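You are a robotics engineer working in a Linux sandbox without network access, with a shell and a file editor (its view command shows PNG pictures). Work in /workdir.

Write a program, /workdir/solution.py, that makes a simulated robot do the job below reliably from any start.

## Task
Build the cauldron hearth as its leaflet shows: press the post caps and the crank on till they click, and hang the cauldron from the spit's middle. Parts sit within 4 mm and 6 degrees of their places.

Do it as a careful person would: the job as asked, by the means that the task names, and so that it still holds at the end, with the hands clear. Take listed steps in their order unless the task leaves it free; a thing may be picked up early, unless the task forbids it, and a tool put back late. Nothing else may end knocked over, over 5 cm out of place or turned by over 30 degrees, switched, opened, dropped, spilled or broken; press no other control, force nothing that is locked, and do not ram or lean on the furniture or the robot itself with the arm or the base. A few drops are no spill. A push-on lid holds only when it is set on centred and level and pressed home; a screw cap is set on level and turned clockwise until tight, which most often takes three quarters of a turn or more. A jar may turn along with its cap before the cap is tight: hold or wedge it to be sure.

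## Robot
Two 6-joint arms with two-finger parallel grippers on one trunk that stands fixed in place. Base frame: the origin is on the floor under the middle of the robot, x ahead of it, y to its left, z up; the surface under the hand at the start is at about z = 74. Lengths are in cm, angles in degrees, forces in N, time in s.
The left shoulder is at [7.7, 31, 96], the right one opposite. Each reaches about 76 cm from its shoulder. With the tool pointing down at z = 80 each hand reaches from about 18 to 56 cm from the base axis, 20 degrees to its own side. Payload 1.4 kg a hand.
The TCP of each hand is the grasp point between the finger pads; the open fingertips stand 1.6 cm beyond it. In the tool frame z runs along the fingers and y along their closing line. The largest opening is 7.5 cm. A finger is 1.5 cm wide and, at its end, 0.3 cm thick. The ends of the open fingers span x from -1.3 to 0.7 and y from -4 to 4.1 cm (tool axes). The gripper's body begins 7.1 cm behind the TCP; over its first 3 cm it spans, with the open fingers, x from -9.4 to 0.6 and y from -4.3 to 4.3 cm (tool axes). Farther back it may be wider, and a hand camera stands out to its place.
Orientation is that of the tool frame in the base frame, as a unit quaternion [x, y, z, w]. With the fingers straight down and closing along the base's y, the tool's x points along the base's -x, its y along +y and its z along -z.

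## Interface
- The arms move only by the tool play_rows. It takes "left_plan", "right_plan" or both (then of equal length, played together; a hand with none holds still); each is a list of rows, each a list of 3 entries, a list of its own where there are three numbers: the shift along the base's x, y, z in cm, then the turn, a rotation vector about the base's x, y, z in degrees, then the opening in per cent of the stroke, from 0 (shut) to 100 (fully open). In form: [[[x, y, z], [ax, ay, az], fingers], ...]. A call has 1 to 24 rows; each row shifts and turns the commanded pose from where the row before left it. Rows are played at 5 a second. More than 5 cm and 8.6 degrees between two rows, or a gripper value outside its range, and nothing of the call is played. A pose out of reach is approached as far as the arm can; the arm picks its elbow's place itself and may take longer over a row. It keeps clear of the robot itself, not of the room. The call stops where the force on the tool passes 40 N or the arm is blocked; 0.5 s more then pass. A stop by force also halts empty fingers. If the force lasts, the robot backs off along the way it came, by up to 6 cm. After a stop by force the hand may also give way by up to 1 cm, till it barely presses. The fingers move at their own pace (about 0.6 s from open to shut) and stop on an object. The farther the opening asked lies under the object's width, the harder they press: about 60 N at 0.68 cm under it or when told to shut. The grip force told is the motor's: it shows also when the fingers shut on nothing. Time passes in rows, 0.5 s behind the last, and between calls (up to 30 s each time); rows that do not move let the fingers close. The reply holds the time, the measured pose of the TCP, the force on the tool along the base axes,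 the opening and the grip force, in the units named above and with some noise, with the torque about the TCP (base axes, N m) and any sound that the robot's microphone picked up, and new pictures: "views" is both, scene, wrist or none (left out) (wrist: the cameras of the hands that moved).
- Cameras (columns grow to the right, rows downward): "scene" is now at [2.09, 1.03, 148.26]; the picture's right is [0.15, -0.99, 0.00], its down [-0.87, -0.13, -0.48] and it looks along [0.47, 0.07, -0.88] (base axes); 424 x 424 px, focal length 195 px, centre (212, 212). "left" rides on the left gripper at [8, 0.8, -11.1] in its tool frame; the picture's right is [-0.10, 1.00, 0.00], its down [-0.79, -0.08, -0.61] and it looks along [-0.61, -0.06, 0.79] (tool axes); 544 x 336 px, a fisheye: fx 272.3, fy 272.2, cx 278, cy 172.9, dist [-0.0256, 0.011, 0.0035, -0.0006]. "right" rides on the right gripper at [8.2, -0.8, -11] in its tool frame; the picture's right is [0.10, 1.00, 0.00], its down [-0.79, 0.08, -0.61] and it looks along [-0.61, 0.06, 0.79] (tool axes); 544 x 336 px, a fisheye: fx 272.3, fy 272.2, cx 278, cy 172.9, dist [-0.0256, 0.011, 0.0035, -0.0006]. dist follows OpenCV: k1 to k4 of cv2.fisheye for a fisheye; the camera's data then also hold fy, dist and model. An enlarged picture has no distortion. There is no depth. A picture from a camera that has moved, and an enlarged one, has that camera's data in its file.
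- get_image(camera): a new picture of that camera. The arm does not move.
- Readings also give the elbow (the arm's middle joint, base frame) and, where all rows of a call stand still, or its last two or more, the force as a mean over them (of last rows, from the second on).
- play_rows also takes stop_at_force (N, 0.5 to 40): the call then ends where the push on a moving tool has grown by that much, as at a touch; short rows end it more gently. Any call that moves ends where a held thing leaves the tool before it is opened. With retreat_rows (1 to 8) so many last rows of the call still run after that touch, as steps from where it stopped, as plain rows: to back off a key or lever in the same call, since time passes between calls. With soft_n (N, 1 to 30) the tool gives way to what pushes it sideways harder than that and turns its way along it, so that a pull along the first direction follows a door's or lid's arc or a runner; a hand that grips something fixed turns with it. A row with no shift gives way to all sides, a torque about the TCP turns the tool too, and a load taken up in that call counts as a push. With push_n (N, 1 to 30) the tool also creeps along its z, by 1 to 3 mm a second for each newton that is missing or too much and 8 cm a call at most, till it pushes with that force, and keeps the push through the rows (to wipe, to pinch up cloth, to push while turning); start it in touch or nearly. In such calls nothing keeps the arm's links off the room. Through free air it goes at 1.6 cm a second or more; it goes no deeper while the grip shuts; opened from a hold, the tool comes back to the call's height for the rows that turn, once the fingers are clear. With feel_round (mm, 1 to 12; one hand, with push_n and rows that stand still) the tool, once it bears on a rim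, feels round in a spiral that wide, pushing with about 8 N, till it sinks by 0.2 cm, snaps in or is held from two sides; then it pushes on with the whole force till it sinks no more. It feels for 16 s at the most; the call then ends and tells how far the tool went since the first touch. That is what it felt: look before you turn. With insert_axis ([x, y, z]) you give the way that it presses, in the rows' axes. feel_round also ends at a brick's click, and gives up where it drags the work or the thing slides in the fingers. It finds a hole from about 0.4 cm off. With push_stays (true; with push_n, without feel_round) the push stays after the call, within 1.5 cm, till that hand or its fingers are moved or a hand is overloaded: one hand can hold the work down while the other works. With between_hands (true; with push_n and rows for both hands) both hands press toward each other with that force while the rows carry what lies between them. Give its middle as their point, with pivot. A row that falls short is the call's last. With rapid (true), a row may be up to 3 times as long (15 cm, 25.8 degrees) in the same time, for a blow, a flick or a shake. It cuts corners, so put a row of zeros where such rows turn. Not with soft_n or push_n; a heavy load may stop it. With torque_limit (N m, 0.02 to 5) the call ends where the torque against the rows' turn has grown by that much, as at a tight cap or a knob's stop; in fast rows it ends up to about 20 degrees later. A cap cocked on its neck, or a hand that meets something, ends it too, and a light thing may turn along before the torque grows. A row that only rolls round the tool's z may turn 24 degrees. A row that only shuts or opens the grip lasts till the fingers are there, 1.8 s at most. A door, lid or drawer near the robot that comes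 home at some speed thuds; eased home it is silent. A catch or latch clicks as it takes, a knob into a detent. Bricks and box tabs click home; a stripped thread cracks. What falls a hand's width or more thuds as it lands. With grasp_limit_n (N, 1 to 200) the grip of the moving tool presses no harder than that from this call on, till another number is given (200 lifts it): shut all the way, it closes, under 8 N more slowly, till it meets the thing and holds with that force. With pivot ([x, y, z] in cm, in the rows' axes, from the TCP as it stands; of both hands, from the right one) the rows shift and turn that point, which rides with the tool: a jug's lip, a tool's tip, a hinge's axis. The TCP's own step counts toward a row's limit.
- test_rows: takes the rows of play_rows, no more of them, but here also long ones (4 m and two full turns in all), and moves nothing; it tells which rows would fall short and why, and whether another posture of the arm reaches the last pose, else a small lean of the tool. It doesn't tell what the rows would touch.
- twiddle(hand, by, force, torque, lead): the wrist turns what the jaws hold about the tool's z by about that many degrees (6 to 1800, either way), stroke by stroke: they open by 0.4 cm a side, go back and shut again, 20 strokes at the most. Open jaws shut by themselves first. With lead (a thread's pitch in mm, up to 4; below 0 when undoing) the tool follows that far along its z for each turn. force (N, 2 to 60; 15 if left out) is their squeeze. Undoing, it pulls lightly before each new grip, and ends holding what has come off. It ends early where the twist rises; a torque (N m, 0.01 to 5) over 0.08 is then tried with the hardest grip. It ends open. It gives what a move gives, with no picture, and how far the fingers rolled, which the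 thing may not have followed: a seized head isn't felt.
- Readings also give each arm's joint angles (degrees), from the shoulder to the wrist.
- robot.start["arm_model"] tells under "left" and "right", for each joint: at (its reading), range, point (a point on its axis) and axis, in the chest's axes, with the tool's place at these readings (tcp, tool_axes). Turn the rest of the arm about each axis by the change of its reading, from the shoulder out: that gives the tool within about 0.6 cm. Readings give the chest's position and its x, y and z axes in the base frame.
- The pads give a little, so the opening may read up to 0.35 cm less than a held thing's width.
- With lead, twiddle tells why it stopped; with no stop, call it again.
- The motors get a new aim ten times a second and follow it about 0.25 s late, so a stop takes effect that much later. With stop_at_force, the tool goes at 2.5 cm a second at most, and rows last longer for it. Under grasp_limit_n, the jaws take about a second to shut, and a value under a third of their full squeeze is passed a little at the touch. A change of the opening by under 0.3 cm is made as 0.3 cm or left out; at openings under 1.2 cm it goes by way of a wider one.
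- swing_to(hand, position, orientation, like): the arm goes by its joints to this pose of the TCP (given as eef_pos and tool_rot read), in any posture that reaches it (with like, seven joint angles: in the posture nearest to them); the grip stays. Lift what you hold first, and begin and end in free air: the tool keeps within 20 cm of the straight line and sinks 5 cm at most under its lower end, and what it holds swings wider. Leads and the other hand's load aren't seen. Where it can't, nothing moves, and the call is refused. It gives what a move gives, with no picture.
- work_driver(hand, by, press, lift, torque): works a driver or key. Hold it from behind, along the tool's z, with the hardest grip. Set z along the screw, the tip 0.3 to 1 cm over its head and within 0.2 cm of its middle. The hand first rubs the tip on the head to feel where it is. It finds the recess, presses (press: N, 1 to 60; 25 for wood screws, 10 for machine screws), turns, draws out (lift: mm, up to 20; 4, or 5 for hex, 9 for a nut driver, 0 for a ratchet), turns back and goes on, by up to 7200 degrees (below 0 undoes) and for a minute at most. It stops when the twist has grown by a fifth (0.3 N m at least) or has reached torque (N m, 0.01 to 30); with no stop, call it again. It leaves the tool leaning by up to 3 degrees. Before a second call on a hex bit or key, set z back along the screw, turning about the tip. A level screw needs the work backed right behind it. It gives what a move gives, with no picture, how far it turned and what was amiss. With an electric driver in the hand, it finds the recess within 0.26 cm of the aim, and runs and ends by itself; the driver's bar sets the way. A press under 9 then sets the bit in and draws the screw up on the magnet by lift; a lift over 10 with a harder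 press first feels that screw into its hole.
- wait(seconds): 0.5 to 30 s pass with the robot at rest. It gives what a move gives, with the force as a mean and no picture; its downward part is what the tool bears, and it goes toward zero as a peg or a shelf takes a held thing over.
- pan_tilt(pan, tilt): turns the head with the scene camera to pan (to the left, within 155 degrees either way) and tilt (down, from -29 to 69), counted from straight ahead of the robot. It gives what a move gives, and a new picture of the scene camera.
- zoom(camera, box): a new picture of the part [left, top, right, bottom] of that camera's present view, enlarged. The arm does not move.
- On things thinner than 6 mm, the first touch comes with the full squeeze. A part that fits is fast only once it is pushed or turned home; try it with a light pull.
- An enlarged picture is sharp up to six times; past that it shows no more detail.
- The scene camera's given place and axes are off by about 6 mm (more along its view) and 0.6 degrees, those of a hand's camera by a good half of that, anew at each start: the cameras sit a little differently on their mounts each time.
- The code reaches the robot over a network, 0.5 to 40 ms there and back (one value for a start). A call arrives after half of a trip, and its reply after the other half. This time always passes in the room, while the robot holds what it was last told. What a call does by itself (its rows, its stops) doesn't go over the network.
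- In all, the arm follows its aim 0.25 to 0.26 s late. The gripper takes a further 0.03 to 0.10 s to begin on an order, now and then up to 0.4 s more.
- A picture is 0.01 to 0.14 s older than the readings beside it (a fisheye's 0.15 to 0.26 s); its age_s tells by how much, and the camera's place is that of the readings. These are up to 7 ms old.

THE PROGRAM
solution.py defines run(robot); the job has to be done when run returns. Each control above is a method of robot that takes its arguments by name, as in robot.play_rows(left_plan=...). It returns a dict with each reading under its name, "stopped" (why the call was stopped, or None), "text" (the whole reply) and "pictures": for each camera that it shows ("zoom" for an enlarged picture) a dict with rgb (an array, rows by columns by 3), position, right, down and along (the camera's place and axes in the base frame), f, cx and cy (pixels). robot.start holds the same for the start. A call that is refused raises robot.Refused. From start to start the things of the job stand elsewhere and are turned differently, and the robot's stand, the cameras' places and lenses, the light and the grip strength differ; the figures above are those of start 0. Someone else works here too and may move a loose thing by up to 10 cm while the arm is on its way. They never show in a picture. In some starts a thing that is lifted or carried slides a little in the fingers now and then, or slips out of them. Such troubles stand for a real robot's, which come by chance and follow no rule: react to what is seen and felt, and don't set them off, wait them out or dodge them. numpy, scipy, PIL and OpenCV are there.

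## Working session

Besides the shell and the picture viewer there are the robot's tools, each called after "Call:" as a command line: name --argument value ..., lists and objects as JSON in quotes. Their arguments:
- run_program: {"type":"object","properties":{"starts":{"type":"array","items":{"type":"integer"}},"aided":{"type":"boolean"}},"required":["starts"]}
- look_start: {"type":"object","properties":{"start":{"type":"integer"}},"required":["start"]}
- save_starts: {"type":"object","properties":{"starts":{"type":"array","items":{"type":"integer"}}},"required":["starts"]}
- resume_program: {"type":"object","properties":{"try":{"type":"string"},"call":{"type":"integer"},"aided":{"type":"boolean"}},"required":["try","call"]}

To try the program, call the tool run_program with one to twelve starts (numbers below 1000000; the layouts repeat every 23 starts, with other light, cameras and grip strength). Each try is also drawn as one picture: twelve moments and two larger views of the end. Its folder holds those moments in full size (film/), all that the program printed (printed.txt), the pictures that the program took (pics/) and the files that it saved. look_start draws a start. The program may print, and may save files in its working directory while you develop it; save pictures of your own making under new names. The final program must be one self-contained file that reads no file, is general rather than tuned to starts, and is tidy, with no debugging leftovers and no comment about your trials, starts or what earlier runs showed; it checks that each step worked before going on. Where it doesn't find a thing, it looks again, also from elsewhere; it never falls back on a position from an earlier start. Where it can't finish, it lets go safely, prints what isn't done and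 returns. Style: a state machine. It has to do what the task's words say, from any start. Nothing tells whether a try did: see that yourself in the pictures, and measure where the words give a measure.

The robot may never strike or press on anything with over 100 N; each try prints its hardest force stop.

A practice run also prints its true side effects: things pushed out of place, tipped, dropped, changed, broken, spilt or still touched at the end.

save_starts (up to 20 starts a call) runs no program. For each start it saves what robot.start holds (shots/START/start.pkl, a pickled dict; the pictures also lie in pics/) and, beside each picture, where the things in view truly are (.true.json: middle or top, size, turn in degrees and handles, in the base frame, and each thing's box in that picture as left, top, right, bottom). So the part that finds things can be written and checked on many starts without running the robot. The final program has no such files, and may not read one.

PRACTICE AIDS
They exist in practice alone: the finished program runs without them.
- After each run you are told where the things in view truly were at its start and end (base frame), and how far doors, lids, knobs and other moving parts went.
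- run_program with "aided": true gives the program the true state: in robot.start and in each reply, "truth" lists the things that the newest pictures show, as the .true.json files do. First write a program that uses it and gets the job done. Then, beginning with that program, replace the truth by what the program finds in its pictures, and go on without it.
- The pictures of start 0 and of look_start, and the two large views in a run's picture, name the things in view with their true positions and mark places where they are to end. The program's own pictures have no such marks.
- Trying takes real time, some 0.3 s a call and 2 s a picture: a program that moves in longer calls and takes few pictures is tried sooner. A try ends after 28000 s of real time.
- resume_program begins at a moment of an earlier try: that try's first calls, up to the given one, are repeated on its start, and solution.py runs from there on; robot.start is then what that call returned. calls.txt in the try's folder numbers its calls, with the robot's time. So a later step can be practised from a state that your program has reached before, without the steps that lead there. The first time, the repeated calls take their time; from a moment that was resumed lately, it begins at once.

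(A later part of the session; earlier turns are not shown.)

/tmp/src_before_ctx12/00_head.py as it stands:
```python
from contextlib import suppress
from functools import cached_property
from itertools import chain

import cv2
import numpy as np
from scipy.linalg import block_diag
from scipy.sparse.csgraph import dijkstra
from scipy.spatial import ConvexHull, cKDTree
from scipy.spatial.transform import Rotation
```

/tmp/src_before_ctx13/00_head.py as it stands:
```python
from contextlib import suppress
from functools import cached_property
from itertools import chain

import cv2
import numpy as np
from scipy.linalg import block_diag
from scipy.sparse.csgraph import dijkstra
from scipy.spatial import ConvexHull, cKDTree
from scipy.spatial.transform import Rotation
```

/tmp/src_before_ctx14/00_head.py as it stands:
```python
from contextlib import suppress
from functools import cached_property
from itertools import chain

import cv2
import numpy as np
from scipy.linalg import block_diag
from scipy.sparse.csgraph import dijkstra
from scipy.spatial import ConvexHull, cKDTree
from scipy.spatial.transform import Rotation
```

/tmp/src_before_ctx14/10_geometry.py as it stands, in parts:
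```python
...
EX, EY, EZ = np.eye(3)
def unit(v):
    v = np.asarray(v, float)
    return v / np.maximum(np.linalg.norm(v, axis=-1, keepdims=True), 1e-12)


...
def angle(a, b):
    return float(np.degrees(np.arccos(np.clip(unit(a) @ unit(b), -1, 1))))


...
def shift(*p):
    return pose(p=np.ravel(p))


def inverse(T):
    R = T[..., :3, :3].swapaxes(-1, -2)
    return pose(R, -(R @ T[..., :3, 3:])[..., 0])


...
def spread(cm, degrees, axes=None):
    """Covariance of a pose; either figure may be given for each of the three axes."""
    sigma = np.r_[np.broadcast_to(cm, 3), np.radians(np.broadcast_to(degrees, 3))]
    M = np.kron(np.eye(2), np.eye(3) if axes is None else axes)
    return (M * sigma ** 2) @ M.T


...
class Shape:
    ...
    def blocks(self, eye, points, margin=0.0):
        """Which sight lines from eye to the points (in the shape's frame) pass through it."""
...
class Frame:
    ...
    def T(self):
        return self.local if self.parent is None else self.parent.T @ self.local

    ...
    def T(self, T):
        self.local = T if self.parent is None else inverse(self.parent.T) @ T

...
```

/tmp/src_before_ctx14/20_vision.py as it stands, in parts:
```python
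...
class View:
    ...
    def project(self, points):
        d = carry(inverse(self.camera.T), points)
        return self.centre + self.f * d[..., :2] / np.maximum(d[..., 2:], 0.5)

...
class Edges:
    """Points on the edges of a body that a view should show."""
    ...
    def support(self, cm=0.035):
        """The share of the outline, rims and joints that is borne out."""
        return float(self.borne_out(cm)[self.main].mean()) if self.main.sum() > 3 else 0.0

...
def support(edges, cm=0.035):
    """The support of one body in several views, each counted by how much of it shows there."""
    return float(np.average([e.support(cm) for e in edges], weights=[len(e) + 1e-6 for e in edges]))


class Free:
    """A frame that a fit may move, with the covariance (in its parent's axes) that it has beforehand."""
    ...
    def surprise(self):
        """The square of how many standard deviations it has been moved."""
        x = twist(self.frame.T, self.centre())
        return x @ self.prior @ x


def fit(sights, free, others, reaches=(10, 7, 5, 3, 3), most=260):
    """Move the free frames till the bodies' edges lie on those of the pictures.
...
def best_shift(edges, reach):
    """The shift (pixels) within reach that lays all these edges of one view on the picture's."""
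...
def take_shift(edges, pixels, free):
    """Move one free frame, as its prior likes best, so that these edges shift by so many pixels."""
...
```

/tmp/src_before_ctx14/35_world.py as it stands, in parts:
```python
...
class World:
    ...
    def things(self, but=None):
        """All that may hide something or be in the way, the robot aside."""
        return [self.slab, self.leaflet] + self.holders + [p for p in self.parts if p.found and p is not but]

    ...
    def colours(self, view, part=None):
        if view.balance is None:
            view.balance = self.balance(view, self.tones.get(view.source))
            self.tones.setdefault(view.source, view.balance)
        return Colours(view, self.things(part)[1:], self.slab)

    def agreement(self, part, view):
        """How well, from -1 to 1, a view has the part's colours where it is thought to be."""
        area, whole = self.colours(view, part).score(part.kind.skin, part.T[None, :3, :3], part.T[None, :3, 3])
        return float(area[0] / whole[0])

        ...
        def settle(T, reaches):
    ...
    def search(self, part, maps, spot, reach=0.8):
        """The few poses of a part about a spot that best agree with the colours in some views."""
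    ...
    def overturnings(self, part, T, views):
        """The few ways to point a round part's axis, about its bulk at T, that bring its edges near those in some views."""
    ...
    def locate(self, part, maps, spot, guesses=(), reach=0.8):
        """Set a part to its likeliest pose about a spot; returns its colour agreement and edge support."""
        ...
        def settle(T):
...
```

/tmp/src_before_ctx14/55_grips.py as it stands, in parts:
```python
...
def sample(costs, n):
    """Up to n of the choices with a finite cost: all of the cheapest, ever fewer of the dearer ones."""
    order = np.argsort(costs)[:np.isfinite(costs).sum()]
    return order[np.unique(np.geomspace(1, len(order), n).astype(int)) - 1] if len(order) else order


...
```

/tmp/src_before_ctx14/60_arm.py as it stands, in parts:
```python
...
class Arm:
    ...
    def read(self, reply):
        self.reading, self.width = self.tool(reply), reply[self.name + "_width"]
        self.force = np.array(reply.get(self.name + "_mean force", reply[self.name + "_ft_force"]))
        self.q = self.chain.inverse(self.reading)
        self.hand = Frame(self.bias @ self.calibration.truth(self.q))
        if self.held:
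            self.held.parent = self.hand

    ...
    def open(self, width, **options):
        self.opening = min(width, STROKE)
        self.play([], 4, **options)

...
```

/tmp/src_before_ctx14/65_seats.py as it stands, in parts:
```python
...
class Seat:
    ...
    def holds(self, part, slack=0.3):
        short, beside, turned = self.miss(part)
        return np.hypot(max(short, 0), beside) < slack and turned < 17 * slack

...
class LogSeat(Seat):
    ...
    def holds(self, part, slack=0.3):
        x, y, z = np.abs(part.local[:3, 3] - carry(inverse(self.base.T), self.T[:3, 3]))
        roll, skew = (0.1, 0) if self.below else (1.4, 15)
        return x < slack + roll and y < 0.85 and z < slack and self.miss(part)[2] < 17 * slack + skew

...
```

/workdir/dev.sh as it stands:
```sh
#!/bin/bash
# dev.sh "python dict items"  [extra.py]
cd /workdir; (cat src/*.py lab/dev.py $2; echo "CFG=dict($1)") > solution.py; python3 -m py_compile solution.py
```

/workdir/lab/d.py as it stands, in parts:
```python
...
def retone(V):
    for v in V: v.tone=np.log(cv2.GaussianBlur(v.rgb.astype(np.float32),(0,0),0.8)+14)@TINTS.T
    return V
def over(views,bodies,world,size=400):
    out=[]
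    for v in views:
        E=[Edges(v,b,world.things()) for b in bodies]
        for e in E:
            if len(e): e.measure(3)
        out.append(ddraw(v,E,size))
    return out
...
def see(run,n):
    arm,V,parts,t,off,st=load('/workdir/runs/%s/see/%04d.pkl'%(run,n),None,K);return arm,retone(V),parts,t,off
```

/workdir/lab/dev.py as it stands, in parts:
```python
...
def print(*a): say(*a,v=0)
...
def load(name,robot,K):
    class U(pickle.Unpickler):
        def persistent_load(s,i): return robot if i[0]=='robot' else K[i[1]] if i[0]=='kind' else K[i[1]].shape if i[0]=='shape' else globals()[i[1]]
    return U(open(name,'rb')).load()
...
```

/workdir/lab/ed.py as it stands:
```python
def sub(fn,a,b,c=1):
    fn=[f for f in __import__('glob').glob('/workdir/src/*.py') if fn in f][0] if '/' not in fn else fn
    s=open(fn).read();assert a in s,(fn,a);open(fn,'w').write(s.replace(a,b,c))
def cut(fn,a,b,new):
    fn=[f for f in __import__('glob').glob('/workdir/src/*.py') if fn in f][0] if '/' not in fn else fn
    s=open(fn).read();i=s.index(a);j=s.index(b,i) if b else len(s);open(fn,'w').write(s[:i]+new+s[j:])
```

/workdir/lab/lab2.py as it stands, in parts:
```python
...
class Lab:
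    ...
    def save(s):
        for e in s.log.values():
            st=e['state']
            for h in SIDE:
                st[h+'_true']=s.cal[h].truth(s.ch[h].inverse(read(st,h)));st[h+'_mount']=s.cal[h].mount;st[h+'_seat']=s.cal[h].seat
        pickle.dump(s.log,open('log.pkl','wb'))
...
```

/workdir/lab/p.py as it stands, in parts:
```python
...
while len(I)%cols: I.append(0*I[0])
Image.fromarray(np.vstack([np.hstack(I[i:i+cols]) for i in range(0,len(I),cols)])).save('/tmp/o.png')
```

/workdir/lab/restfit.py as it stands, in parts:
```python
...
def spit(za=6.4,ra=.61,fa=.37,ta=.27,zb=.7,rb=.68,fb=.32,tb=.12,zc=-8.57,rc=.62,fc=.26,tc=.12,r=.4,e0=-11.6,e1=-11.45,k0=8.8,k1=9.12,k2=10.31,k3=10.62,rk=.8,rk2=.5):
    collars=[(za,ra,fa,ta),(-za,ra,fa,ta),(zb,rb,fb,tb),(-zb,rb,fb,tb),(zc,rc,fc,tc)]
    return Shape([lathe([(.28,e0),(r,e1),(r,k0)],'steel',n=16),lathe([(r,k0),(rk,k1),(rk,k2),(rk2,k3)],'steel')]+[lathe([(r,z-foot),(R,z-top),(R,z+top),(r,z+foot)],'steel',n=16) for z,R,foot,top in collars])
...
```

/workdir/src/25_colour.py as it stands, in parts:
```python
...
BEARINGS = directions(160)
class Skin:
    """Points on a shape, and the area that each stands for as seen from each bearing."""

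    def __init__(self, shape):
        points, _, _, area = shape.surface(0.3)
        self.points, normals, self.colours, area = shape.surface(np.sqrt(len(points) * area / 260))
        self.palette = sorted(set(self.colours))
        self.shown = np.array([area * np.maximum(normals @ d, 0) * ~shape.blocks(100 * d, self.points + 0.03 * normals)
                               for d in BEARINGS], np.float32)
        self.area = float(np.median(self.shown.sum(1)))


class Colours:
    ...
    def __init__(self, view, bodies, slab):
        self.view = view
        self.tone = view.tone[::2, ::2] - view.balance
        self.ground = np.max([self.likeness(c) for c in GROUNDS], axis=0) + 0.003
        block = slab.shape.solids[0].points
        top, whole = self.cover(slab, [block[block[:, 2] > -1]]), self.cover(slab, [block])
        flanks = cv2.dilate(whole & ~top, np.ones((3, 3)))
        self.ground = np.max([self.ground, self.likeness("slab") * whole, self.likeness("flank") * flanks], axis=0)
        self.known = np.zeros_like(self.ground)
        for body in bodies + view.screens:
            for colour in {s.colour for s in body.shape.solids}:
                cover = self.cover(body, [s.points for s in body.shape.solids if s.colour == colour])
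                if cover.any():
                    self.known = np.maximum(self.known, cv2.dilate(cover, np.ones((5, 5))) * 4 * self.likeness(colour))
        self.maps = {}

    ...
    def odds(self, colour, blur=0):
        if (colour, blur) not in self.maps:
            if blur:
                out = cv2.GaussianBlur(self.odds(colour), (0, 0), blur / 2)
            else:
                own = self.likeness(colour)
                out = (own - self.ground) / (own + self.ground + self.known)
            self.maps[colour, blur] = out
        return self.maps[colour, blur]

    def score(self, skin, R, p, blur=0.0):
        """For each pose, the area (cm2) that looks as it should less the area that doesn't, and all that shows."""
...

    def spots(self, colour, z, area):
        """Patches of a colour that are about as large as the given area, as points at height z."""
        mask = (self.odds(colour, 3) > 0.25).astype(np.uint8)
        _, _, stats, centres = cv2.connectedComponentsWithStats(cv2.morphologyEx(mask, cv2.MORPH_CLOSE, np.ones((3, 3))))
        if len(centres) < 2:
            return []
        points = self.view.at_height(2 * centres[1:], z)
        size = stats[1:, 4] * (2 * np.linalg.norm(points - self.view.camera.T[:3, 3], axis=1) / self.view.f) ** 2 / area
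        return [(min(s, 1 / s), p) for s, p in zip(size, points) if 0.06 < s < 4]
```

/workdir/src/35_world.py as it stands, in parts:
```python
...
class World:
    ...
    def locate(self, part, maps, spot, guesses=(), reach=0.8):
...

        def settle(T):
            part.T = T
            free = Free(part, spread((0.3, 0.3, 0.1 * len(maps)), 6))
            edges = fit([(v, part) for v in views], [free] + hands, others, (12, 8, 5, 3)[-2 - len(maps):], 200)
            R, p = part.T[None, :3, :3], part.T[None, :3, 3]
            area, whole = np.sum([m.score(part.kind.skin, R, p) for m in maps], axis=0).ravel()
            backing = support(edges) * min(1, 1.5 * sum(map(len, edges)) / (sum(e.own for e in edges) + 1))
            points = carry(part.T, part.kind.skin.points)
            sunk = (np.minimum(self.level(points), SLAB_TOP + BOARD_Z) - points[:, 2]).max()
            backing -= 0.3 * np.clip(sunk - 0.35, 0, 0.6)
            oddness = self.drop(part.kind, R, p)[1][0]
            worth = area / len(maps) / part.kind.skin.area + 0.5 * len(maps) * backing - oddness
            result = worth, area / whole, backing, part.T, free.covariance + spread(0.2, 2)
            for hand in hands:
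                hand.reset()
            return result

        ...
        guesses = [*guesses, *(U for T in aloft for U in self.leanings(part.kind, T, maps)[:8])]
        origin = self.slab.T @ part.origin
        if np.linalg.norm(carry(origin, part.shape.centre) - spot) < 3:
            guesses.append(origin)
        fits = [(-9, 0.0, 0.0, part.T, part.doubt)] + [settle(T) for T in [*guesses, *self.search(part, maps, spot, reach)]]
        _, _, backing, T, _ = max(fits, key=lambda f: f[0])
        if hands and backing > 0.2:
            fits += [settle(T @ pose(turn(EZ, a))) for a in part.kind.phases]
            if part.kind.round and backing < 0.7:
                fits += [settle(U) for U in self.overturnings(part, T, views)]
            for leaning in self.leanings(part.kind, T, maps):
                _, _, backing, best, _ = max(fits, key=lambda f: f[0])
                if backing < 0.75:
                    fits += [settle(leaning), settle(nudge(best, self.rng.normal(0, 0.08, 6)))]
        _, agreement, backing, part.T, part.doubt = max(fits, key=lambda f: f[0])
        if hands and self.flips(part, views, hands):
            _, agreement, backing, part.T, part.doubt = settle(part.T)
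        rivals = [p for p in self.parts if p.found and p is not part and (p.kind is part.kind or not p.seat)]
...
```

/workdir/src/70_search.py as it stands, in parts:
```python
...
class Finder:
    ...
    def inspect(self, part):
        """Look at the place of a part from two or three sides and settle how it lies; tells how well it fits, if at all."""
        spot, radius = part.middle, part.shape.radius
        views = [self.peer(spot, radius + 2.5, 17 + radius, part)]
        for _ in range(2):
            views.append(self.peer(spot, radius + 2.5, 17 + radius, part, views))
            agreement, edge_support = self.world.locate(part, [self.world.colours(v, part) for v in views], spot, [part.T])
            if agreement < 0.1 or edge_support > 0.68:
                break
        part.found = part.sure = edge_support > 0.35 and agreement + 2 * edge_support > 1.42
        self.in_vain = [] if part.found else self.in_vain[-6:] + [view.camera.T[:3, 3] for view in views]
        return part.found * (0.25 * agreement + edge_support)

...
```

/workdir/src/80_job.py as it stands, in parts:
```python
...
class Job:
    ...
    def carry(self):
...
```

```bash
cd /workdir && sed -n '/^def best_shift/,$p' src/20_vision.py; cat > lab/reloc.py <<'E'
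# reloc.py kind glob [n]: run locate again on saved views
exec(open('/workdir/lab/d.py').read())
import sys,time
kind=sys.argv[1];rows=[]
F=sorted(f for g in sys.argv[2].split(',') for f in glob.glob('/workdir/runs/'+g+'/loc/*.pkl'))
for f in F:
    n=f.split('/')[-1][:4];txt=open(f.rsplit('/loc',1)[0]+'/full.txt').read()
    if kind!='all' and '\n%d inspect %s '%(int(n),kind) not in txt: continue
    w,part,V,spot,t,off=load(f,None,K);retone(V)
    if not t: continue
    e0=np.linalg.norm(part.middle+off-t['centre']);t0=time.time()
    a,s=w.locate(part,[w.colours(v,part) for v in V],spot,[part.T] if len(sys.argv)<4 else [])
    e=part.middle+off-t['centre']
    print(f.split('/')[-3][4:],n,len(V),part.kind.name,'was %.1f'%e0,'a %.2f s %.2f'%(a,s),'e',e.round(1) if e0<3 else '%.0f'%np.linalg.norm(e),part.T[:3,2].round(1) if e0<3 else '','%.0fs'%(time.time()-t0))
E
python3 lab/reloc.py spit '051*' | cut -c3-100 | awk '$6<3 || $10>0.33'
```

```text
def best_shift(edges, reach):
    """The shift (pixels) within reach that lays all these edges of one view on the picture's."""
    edges = [e for e in edges if len(e)]
    if not edges:
        return np.zeros(2)
    view = edges[0].view
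    scale = max(1, int(np.ceil(reach / 9)))
    tone = cv2.GaussianBlur(view.tone, (0, 0), 0.6 * scale)
    du = cv2.Sobel(tone, -1, 1, 0, ksize=1) * scale
    dv = cv2.Sobel(tone, -1, 0, 1, ksize=1) * scale
    groove = cv2.GaussianBlur(tone[..., 0], (0, 0), 2 * scale) - tone[..., 0]
    steps = np.arange(-9, 10) * scale
    shifts = np.stack(np.meshgrid(steps, steps), -1).reshape(-1, 2)
    score = np.zeros(len(shifts))
    for e in edges:
        grid, n = e.pixels[:, None] + shifts, e.normal[:, None, None]
        a, b = view.sample(grid, du), view.sample(grid, dv)
        across = np.linalg.norm(a * n[..., 0] + b * n[..., 1], axis=2)
        along = np.linalg.norm(a * n[..., 1] - b * n[..., 0], axis=2)
        r = np.maximum(np.where(e.kind[:, None] == JOINT, 3 * view.sample(grid, groove), across - along), 0)
        score += e.step * (r / (r + 0.15)).sum(0)
    score *= np.exp(-0.5 * (shifts ** 2).sum(1) / (2.0 * reach) ** 2)
    return shifts[score.argmax()].astype(float)


def take_shift(edges, pixels, free):
    """Move one free frame, as its prior likes best, so that these edges shift by so many pixels."""
    e = max(edges, key=len)
    if not len(e):
        return
    C = e.view.camera.T
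    point = e.world.mean(0)
    d = carry(inverse(C), point)
    g = np.c_[np.eye(2), -d[:2] / d[2]] * e.view.f / d[2] @ C[:3, :3].T
    J = np.c_[g, np.cross(point - free.frame.T[:3, 3], g)] * (1 if e.body.rides_on(free.frame) else -1)
    P = np.linalg.inv(free.prior)
    free.frame.T = nudge(free.frame.T, P @ J.T @ np.linalg.solve(J @ P @ J.T + np.eye(2), pixels))


start173 0656 3 spit was 0.3 a 0.27 s 0.50 e [-0.2 -0.1 -0.1] [1. 0. -0.] 9s
start173 0677 2 spit was 34.8 a -0.06 s 0.39 e 35 5s
start173 0753 2 spit was 41.1 a -0.23 s 0.42 e 41 5s
start173 0797 3 spit was 0.2 a 0.20 s 0.61 e [-0.2 -0.1 -0.1] [1. 0. -0.] 8s
start173 0815 2 spit was 35.8 a -0.03 s 0.43 e 35 5s
start173 0827 2 spit was 31.4 a -0.08 s 0.36 e 32 5s
start173 0897 2 spit was 28.6 a 0.03 s 0.40 e 29 5s
start173 0926 3 spit was 0.3 a 0.14 s 0.46 e [-0.2 -0. -0.2] [1. 0. -0.] 8s
start173 1044 3 spit was 28.3 a 0.16 s 0.35 e 28 8s
start173 1073 3 spit was 0.2 a 0.17 s 0.53 e [-0.2 -0.2 -0.2] [1. 0. 0.] 8s
start173 1186 3 spit was 29.7 a 0.74 s 0.37 e 30 8s
start175 0543 3 spit was 0.5 a 0.52 s 0.60 e [-0.2 -0.3 -0.1] [1. 0. -0.] 7s
start175 0557 3 spit was 0.4 a 0.43 s 0.68 e [-0.2 -0.2 -0.2] [1. 0. -0.] 8s
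start175 0591 2 spit was 4.3 a -0.03 s 0.43 e 5 5s
start175 0610 3 spit was 1.8 a 0.22 s 0.56 e [2. -0.5 -0.3] [1. -0. 0.] 8s
start175 0668 3 spit was 0.4 a 0.30 s 0.64 e [-0.2 -0.2 -0.2] [1. -0.1 0.] 8s
start177 0581 3 spit was 0.2 a 0.28 s 0.74 e [-0. 0.1 -0.2] [0.9 -0.4 0.] 5s
start177 0617 3 spit was 0.2 a 0.32 s 0.66 e [0. 0.3 -0.1] [1. -0.1 0.] 8s
```

```bash
cd /workdir && python3 - <<'E'
exec(open('lab/ed.py').read())
sub('25_','''    def spots(self, colour, z, area):
        """Patches''','''    def silhouette(self, skin):
        """The view, with all that has the colours of a shape in white and the ground in black."""
        odds = cv2.resize(np.max([self.odds(colour) for colour in skin.palette], axis=0), self.view.tone.shape[1::-1])
        view = copy(self.view)
        view.tone = view.light = np.dstack([0.3 + odds / 4] * 3)
        return view

    def spots(self, colour, z, area):
        """Patches''')
sub('35_','''        def settle(T):
            part.T = T
            free = Free(part, spread((0.3, 0.3, 0.1 * len(maps)), 6))
            edges = fit([(v, part) for v in views], [free] + hands, others, (12, 8, 5, 3)[-2 - len(maps):], 200)
''','''        def settle(T, silhouettes=()):
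            part.T = T
            free, reaches = Free(part, spread((0.3, 0.3, 0.1 * len(maps)), 6)), (12, 8, 5, 3)[-2 - len(maps):]
            if silhouettes:
                for view, frame in zip(silhouettes, [free] + hands):
                    edges = [Edges(view, part, others)]
                    take_shift(edges, best_shift(edges, 16), frame)
                fit([(v, part) for v in silhouettes], [free] + hands, others, (14, 9, 5, 3), 200)
                reaches = (2,)
            edges = fit([(v, part) for v in views], [free] + hands, others, reaches, 200)
''')
sub('35_','''            if part.kind.round and backing < 0.7:
''','''            if backing < 0.7:
                silhouettes = [m.silhouette(part.kind.skin) for m in maps]
                slides = [shift(0, 0, z) for z in np.arange(-4, 4.1, 1) if abs(z) < part.shape.radius / 2.5]
                fits += [settle(T @ slide, silhouettes) for slide in slides]
            if part.kind.round and backing < 0.7:
''')
E
sed -i 's/^from contextlib import suppress/from contextlib import suppress\nfrom copy import copy/' src/00_head.py; cat src/00_head.py | head -14; sed -n '/^class View/,/def project/p' src/20_vision.py | head -30; python3 lab/reloc.py spit '051*' | cut -c3-100 | awk '$6<5 || $10>0.33'
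```

```text
from contextlib import suppress
from copy import copy
from functools import cached_property
from itertools import chain

import cv2
import numpy as np
from scipy.linalg import block_diag
from scipy.sparse.csgraph import dijkstra
from scipy.spatial import ConvexHull, cKDTree
from scipy.spatial.transform import Rotation

class View:
    """An enlarged (pinhole) picture, the frame of its camera and the pieces of the robot that may show in it."""

    def __init__(self, source, picture, camera, screens=()):
        self.source, self.camera, self.screens = source, camera, list(screens)
        self.balance = self.doubt = None
        self.rgb = np.asarray(picture["rgb"])
        self.f = picture["f"]
        self.centre = np.array([picture["cx"], picture["cy"]]) - 0.5
        self.size = np.array(self.rgb.shape[1::-1])
        smooth = cv2.GaussianBlur(self.rgb.astype(np.float32), (0, 0), 0.8)
        self.tone = np.log(smooth + 14) @ TINTS.T

    @cached_property
    def light(self):
        """The picture in linear light, in which blur doesn't shift an edge toward its dark side."""
        return cv2.GaussianBlur((self.rgb / np.float32(255)) ** 2.2, (0, 0), 0.7)

    def project(self, points):
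start173 0656 3 spit was 0.3 a 0.27 s 0.50 e [-0.2 -0.1 -0.1] [1. 0. -0.] 9s
start173 0677 2 spit was 34.8 a -0.06 s 0.39 e 35 5s
start173 0753 2 spit was 41.1 a -0.23 s 0.42 e 41 6s
start173 0797 3 spit was 0.2 a 0.20 s 0.61 e [-0.2 -0.1 -0.1] [1. 0. -0.] 9s
start173 0815 2 spit was 35.8 a -0.03 s 0.43 e 35 6s
start173 0897 2 spit was 28.6 a 0.03 s 0.40 e 29 7s
start173 0926 3 spit was 0.3 a 0.14 s 0.46 e [-0.2 -0. -0.2] [1. 0. -0.] 10s
start173 1044 3 spit was 28.3 a 0.16 s 0.35 e 28 9s
start173 1073 3 spit was 0.2 a 0.17 s 0.53 e [-0.2 -0.2 -0.2] [1. 0. 0.] 9s
start173 1098 2 spit was 32.7 a -0.01 s 0.42 e 32 6s
start173 1186 3 spit was 29.7 a 0.74 s 0.37 e 30 9s
start175 0543 3 spit was 0.5 a 0.52 s 0.60 e [-0.2 -0.3 -0.1] [1. 0. -0.] 9s
start175 0557 3 spit was 0.4 a 0.43 s 0.68 e [-0.2 -0.2 -0.2] [1. 0. -0.] 10s
start175 0591 2 spit was 4.3 a 0.24 s 0.48 e 2 7s
start175 0610 3 spit was 1.8 a 0.35 s 0.67 e [-0.3 -0.2 -0.2] [1. -0. 0.] 12s
start175 0668 3 spit was 0.4 a 0.30 s 0.64 e [-0.2 -0.2 -0.2] [1. -0.1 0.] 12s
start177 0581 3 spit was 0.2 a 0.28 s 0.74 e [-0. 0.1 -0.2] [0.9 -0.4 0.] 7s
start177 0617 3 spit was 0.2 a 0.32 s 0.66 e [0. 0.3 -0.1] [1. -0.1 0.] 12s
```

```bash
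cd /workdir && cat > /tmp/a.py <<'E'
exec(open('/workdir/lab/d.py').read())
w,part,V,spot,t,off=load('/workdir/runs/051_start173/loc/0656.pkl',None,K);retone(V)
maps=[w.colours(v,part) for v in V];others=w.things(part)
hands=[Free(v.camera.parent,v.doubt) for v in V[1:]];free=Free(part,spread((.3,.3,.3),6))
def rep(tag):
    print(tag,np.array([np.divide(*m.score(part.kind.skin,part.T[None,:3,:3],part.T[None,:3,3]))[0] for m in maps]),part.middle+off-t['centre'],[round(h.surprise(),1) for h in hands])
print(np.sqrt(np.diag(V[1].doubt))*[1,1,1,57,57,57],part.kind.skin.area)
rep('start');S=[m.silhouette(part.kind.skin) for m in maps]
for v,fr in zip(S,[free]+hands):
    e=[Edges(v,part,others)];b=best_shift(e,16);take_shift(e,b,fr);rep(b)
E=fit([(v,part) for v in S],[free]+hands,others,(14,9,5,3),200);rep('sil %.2f'%support(E))
I=over(V,[part],w,1088)
E=fit([(v,part) for v in V],[free]+hands,others,(2,),200);rep('raw %.2f'%support(E))
Image.fromarray(np.hstack([I[0][50:450,500:900],I[1][100:500,220:620],I[2][130:530,600:1000]])).save('/tmp/o.png')
E
python3 /tmp/a.py
```

```text
0 [0.1 0.1 0.09 0.18 0.28 0.41] 18.44
0 start [0.24 0.02 0.19] [-0.18 -0.2 -0.2] [np.float64(0.0), np.float64(0.0)]
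0 [2. 6.] [0.15 0.03 0.21] [-0.02 -0.1 -0.06] [np.float64(0.0), np.float64(0.0)]
0 [0. 0.] [0.15 0.03 0.21] [-0.02 -0.1 -0.06] [np.float64(0.0), np.float64(0.0)]
0 [-8. 4.] [0.15 0.03 0.28] [-0.02 -0.1 -0.06] [np.float64(0.0), np.float64(7.7)]
0 sil 0.42 [0.3 -0. 0.42] [-0.25 -0.01 0.02] [np.float64(0.2), np.float64(2.1)]
0 raw 0.41 [0.32 -0.01 0.46] [-0.23 0. 0.01] [np.float64(0.3), np.float64(1.4)]
```

View /tmp/o.png

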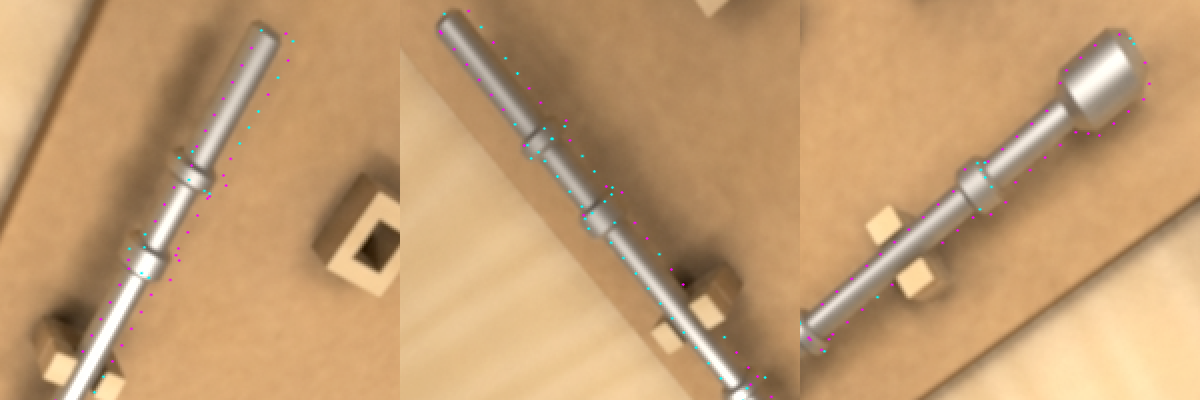

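```bash
cd /workdir && cat > /tmp/a.py <<'E'
exec(open('/workdir/lab/d.py').read())
w,part,V,spot,t,off=load('/workdir/runs/051_start173/loc/0656.pkl',None,K);retone(V)
v=V[0];e=Edges(v,part,w.things(part))
print('r of points',np.unique(np.hypot(*e.points[:,:2].T).round(2))[:12])
C=v.camera.T
for z in (-11,-4,4,10):
    p=carry(part.T,(0,0,z));d=carry(inverse(C),p);side=unit(np.cross(part.T[:3,2],p-C[:3,3]))
    a,b=v.project(np.array([p-.4*side,p+.4*side]));m=(a+b)/2;n=unit(b-a)
    prof=v.sample(m+np.arange(-14,15)[:,None]*n)
    print(z,d.round(1),'model px %.1f'%np.linalg.norm(a-b),''.join('#' if q<np.median(prof[[0,1,-1,-2],2])-.15 else '.' for q in prof[:,2]))
E
python3 /tmp/a.py
```

```text
0 r of points [0.28 0.3 0.39 0.4 0.44 0.46 0.47 0.48 0.49 0.5 0.53 0.61]
0 -11 [ 3.4 -15.1 20.4] model px 19.0 ...............############..
0 -4 [ 0.1 -10.8 24.9] model px 15.5 ............##############...
0 4 [-3.7 -6. 30.] model px 12.8 .............##########......
0 10 [-6.5 -2.3 33.8] model px 11.4 ..........#################..
```

```bash
cd /workdir && grep -h "see spit" runs/051_start173/full.txt | head -4 | cut -c1-90; cat > /tmp/a.py <<'E'
exec(open('/workdir/lab/d.py').read())
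import re
def prof(v,part,zs):
  C=v.camera.T
  for z in zs:
    p=carry(part.T,(0,0,z));d=carry(inverse(C),p);side=unit(np.cross(part.T[:3,2],p-C[:3,3]))
    if not v.holds(v.project(p[None]),5)[0]: continue
    px=v.project(p+np.linspace(-.9,.9,37)[:,None]*side);t=v.sample(px)
    print(z,'dist %.0f off %.0f'%(np.linalg.norm(d),angle(d,EZ)),''.join('#' if q<np.median(t[[0,1,-1,-2],2])-.12 else '.' for q in t[:,2]))
n=int(re.search(r'(\d+) see spit',open('/workdir/runs/051_start173/full.txt').read())[1])
arm,V,parts,t,off=see('051_start173',n);print(V[0].f);prof(V[0],parts[0],(-10,-7.5,-4,-2))
w,part,V,spot,t,off=load('/workdir/runs/051_start173/loc/0656.pkl',None,K);retone(V)
for v in V: print(v.f,v.centre);prof(v,part,(-10,-4,4,7.8))
E
python3 /tmp/a.py
```

```text
621 see spit [0.67 0.67] h 0.10 p 0.09 0.3 e [-0.2 0.07 -0. ] tilt 89.8/90 ray -0.7%
623 see spit [0.69 0.68] h 0.04 p 0.05 0.2 e [-0.17 0.05 0.02] tilt 89.9/90 ray -0.7%
1191 see spit [0.91 0.62] h 0.11 p 0.43 0.9 e [-3.03 29.46 1.23] tilt 88.7/90 ray -108.2%
1192 see spit [0.91 0.72] h 0.01 p 0.11 0.2 e [-3.04 29.6 1.05] tilt 91.5/90 ray -106.6%
0 333.60
0 -10 dist 13 off 35 ...........###############...........
0 -7.50 dist 14 off 25 ............##############...........
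0 -4 dist 16 off 14 .............##############..........
0 -2 dist 17 off 8 ...........################..........
0 470.70 [295.3 397.7]
0 -10 dist 26 off 35 ................###############......
0 -4 dist 27 off 23 ..............#################......
0 4 dist 31 off 13 ................##############.......
0 7.80 dist 33 off 12 .............#################.......
0 470.10 [303.3 398.2]
0 -10 dist 28 off 36 .......##############................
0 -4 dist 28 off 24 ........##############...............
0 4 dist 30 off 12 .........##############..............
0 7.80 dist 32 off 10 .........###############.............
0 470.70 [295.3 397.7]
0 -10 dist 33 off 15 ................################.....
0 -4 dist 30 off 15 ...............################......
0 4 dist 27 off 25 ................#############........
0 7.80 dist 26 off 32 .............################........
```

```bash
cd /workdir && cat > /tmp/a.py <<'E'
exec(open('/workdir/lab/d.py').read())
w,part,V,spot,t,off=load('/workdir/runs/051_start173/loc/0656.pkl',None,K);retone(V)
maps=[w.colours(v,part) for v in V];S=[m.silhouette(part.kind.skin) for m in maps]
for s in S: s.rgb=np.clip(s.tone*450,0,255).astype(np.uint8)
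I=over(S,[part],w,1088)
Image.fromarray(np.hstack([I[0][50:450,500:900],I[1][100:500,220:620],I[2][130:530,600:1000]])).save('/tmp/o.png')
for v,m in zip(V,maps):
    p=carry(part.T,(0,0,-10));side=unit(np.cross(part.T[:3,2],p-v.camera.T[:3,3]))
    print(v.balance,(v.sample(v.project(p+np.linspace(-.6,.6,7)[:,None]*side))-v.balance).T.round(2).tolist())
E
python3 /tmp/a.py | sed 's/0000[0-9]*//g; s/9999[0-9]*/9/g'
```

```text
0 [5.21 0.34 0.46] [[-0.67, -0.509, -0.509, -0.36, 0.07, -0.109, -0.36], [0.109, 0.1, 0.07, -0.079, -0.239, -0.23, 0.039], [0.039, 0.039, 0.009, -0.189, -0.349, -0.349, -0.07]]
0 [5.1 0.36 0.33] [[-0.23, -0.23, 0.039, -0.49, -0.67, -0.569, -0.569], [0.059, -0.2, -0.259, -0.14, 0.059, 0.09, 0.09], [0.109, -0.17, -0.239, -0.129, 0.15, 0.159, 0.159]]
0 [5.21 0.34 0.46] [[-0.589, -0.62, -0.56, -0.54, -0.379, 0.189, -0.349], [0.109, 0.109, 0.059, -0.079, -0.209, -0.259, -0.079], [0.039, 0.039, -0.019, -0.18, -0.33, -0.4, -0.219]]
```

View /tmp/o.png

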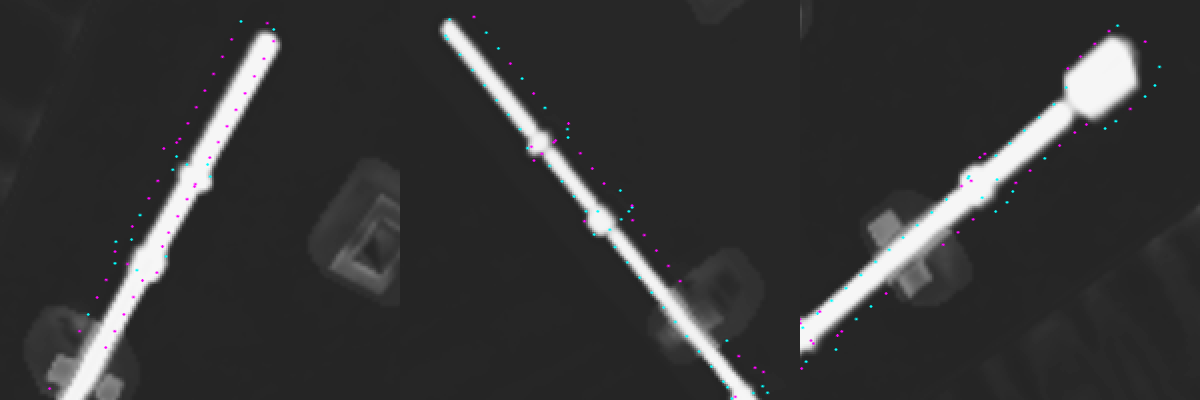

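```bash
cd /workdir && cp /tmp/src_before_ctx14/00_head.py /tmp/src_before_ctx14/35_world.py src/ && python3 - <<'E'
exec(open('lab/ed.py').read())
cut('25_','    def silhouette(self, skin):','    def spots(self','')
sub('25_','''    """Points on a shape, and the area that each stands for as seen from each bearing."""
''','''    """Points on a shape, and the area that each stands for as seen from each bearing.

    Steel mirrors its surroundings, and has its own colour only where it faces the eye."""
''')
sub('25_','''        self.shown = np.array([area * np.maximum(normals @ d, 0) * ~shape.blocks(100 * d, self.points + 0.03 * normals)
                               for d in BEARINGS], np.float32)
''','''        facing = np.maximum(BEARINGS @ normals.T, 0) ** np.where(self.colours == "steel", 7, 1)
        hidden = np.array([shape.blocks(100 * d, self.points + 0.03 * normals) for d in BEARINGS])
        self.shown = np.float32(area * facing * ~hidden)
''')
E
grep -n "def spots" -B3 src/25_colour.py; python3 lab/reloc.py spit '051*' | cut -c3-100 | awk '$6<5 || $10>0.33'; python3 - <<'E'
exec(open('/workdir/lab/d.py').read())
w,part,V,spot,t,off=load('/workdir/runs/051_start173/loc/1186.pkl',None,K);retone(V)
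print(carry(inverse(w.slab.T),part.middle))
for v in V:
    a=v.sample(v.project(carry(part.T,np.outer(np.linspace(-10,9,30),EZ))))-v.balance;print(np.percentile(a,(10,50,90),axis=0).T.ravel())
E
```

```text
91-            total += (odds * shown[:, k]).sum(1)
92-        return total, shown.sum(1)
93-
94:    def spots(self, colour, z, area):
start173 0656 3 spit was 0.3 a 0.45 s 0.54 e [-0.2 -0.2 -0.2] [1. 0. 0.] 8s
start173 0677 2 spit was 34.8 a -0.16 s 0.42 e 35 6s
start173 0753 2 spit was 41.1 a -0.25 s 0.42 e 41 6s
start173 0797 3 spit was 0.2 a 0.54 s 0.61 e [-0.2 -0.1 -0.1] [1. 0. -0.] 9s
start173 0815 2 spit was 35.8 a 0.07 s 0.43 e 35 6s
start173 0827 2 spit was 31.4 a 0.10 s 0.56 e 30 7s
start173 0897 2 spit was 28.6 a 0.12 s 0.40 e 29 6s
start173 0926 3 spit was 0.3 a 0.33 s 0.50 e [-0.2 -0.2 -0.2] [1. 0. 0.] 8s
start173 1044 3 spit was 28.3 a 0.26 s 0.34 e 28 8s
start173 1073 3 spit was 0.2 a 0.56 s 0.47 e [-0.2 -0.1 -0.1] [1. 0. -0.] 8s
start173 1098 2 spit was 32.7 a 0.09 s 0.57 e 32 6s
start173 1186 3 spit was 29.7 a 0.66 s 0.37 e 28 9s
start175 0543 3 spit was 0.5 a 0.82 s 0.57 e [-0.2 -0.4 -0.1] [1. 0. -0.] 9s
start175 0557 3 spit was 0.4 a 0.71 s 0.64 e [-0.2 -0.2 -0.2] [1. 0. -0.] 9s
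start175 0591 2 spit was 4.3 a 0.32 s 0.36 e 4 6s
start175 0610 3 spit was 1.8 a 0.38 s 0.52 e [2.3 -0.5 -0.4] [1. -0. 0.] 9s
start175 0668 3 spit was 0.4 a 0.48 s 0.64 e [-0.2 -0.2 -0.2] [1. -0.1 0.] 10s
start177 0581 3 spit was 0.2 a 0.64 s 0.61 e [-0.1 0.2 -0.1] [0.9 -0.3 -0.] 9s
start177 0617 3 spit was 0.2 a 0.57 s 0.51 e [0.9 0.3 -0.1] [-1. 0.1 -0.] 9s
0 [-6.61 -0.5 0.51]
0 [-0.75 -0.57 -0.4 -0.24 -0.22 -0.21 -0.23 -0.21 -0.2]
0 [-0.65 -0.37 -0.15 -0.29 -0.27 -0.25 -0.31 -0.29 -0.28]
0 [-0.8 -0.59 -0.39 -0.24 -0.22 -0.21 -0.23 -0.22 -0.21]
```

```bash
cd /workdir && python3 - <<'E'
exec(open('lab/ed.py').read())
sub('35_','''            if part.kind.round and backing < 0.7:
                fits += [settle(U) for U in self.overturnings(part, T, views)]
''','''            if part.shape.radius > 7 and backing < 0.75:
                fits += [settle(U @ shift(0, 0, z)) for U in (T, T @ part.kind.flip) for z in np.arange(-4, 4.1, 0.8)]
            elif part.kind.round and backing < 0.7:
                fits += [settle(U) for U in self.overturnings(part, T, views)]
''')
sub('25_','''        self.known = np.zeros_like(self.ground)
''','''        self.known, self.shade = np.zeros_like(self.ground), whole * (self.tone[..., 0] < -0.1)
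''')
sub('25_','''                out = (own - self.ground) / (own + self.ground + self.known)
''','''                ground = np.maximum(self.ground, own * self.shade * (colour == "steel"))
                out = (own - ground) / (own + ground + self.known)
''')
E
python3 lab/reloc.py spit '051*' | cut -c3-100 | awk '$6<5 || $8+2*$10>1'
```

```text
start173 0656 3 spit was 0.3 a 0.44 s 0.52 e [-0.2 -0.2 -0.2] [1. 0. 0.] 7s
start173 0797 3 spit was 0.2 a 0.54 s 0.61 e [-0.2 -0.1 -0.1] [1. 0. -0.] 7s
start173 0926 3 spit was 0.3 a 0.29 s 0.45 e [-0.2 -0.1 -0.2] [1. 0. 0.] 7s
start173 1073 3 spit was 0.2 a 0.56 s 0.47 e [-0.2 -0.1 -0.1] [1. 0. -0.] 7s
start175 0543 3 spit was 0.5 a 0.82 s 0.57 e [-0.2 -0.4 -0.1] [1. 0. -0.] 7s
start175 0557 3 spit was 0.4 a 0.68 s 0.54 e [-0.5 -0.3 -0.2] [1. -0. -0.] 7s
start175 0591 2 spit was 4.3 a 0.15 s 0.53 e 1 5s
start175 0610 3 spit was 1.8 a 0.52 s 0.70 e [-0.3 -0.5 -0.2] [1. -0. 0.] 7s
start175 0668 3 spit was 0.4 a 0.48 s 0.64 e [-0.2 -0.2 -0.2] [1. -0.1 0.] 7s
start177 0581 3 spit was 0.2 a 0.61 s 0.66 e [-0.1 0.1 -0.1] [0.9 -0.4 -0.] 8s
start177 0617 3 spit was 0.2 a 0.41 s 0.71 e [0. 0.3 -0.2] [1. -0.1 0.] 7s
```

```bash
cd /workdir && python3 - <<'E'
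exec(open('lab/ed.py').read())
sub('70_','''        part.found = part.sure = edge_support > 0.35 and agreement + 2 * edge_support > 1.42
''','''        least = 1.15 if "steel" in part.kind.keys else 1.42
        part.found = part.sure = edge_support > 0.35 and agreement + 2 * edge_support > least
''')
E
cat > lab/agree.py <<'E'
exec(open('/workdir/lab/d.py').read())
import re,collections,sys
G=collections.defaultdict(list)
for r in sorted(glob.glob('/workdir/runs/044*')+glob.glob('/workdir/runs/05*')):
    if not os.path.exists(r+'/full.txt'): continue
    for m in re.finditer(r'(\d+) placed (.*?) miss',open(r+'/full.txt').read()):
        f=r+'/see/%04d.pkl'%int(m[1])
        if not os.path.exists(f): continue
        arm,V,parts,t,off=see(r.split('/')[-1],int(m[1]));p=parts[0]
        G[m[2]].append((arm.world.agreement(p,V[-1]),p.backing))
for k,v in G.items(): v=np.array(v);print(k,len(v),'agree',np.percentile(v[:,0],(0,20,50)),'sum',np.percentile(2*v[:,0]+v[:,1],(0,20,50)))
E
python3 lab/agree.py
```

```text
0 flame 11 agree [0.02 0.1 0.19] sum [0.91 1.1 1.29]
0 ring 11 agree [0.08 0.18 0.19] sum [0.87 1.11 1.18]
0 log 33 agree [0.18 0.29 0.39] sum [1.29 1.47 1.66]
0 toadstool 11 agree [0.29 0.32 0.34] sum [1.51 1.56 1.59]
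0 pumpkin 11 agree [0.47 0.51 0.58] sum [1.87 1.95 2.06]
0 post 22 agree [0.16 0.45 0.47] sum [1.21 1.85 1.91]
0 spit 10 agree [0.14 0.25 0.29] sum [1.14 1.33 1.42]
0 cap 20 agree [0.45 0.52 0.58] sum [1.76 1.91 2.03]
0 big gear 10 agree [0.44 0.54 0.59] sum [1.74 1.91 2.02]
0 little gear 10 agree [0.03 0.11 0.18] sum [0.98 1.13 1.28]
0 crank 10 agree [0.46 0.6 0.7] sum [1.88 2.11 2.28]
0 cauldron 10 agree [0.15 0.23 0.3] sum [1.2 1.34 1.5]
```

```bash
cd /workdir
./dev.sh "v=0,drop=(1,4,6,8,9,11,13,15)" && echo ok
```

```text
ok
```

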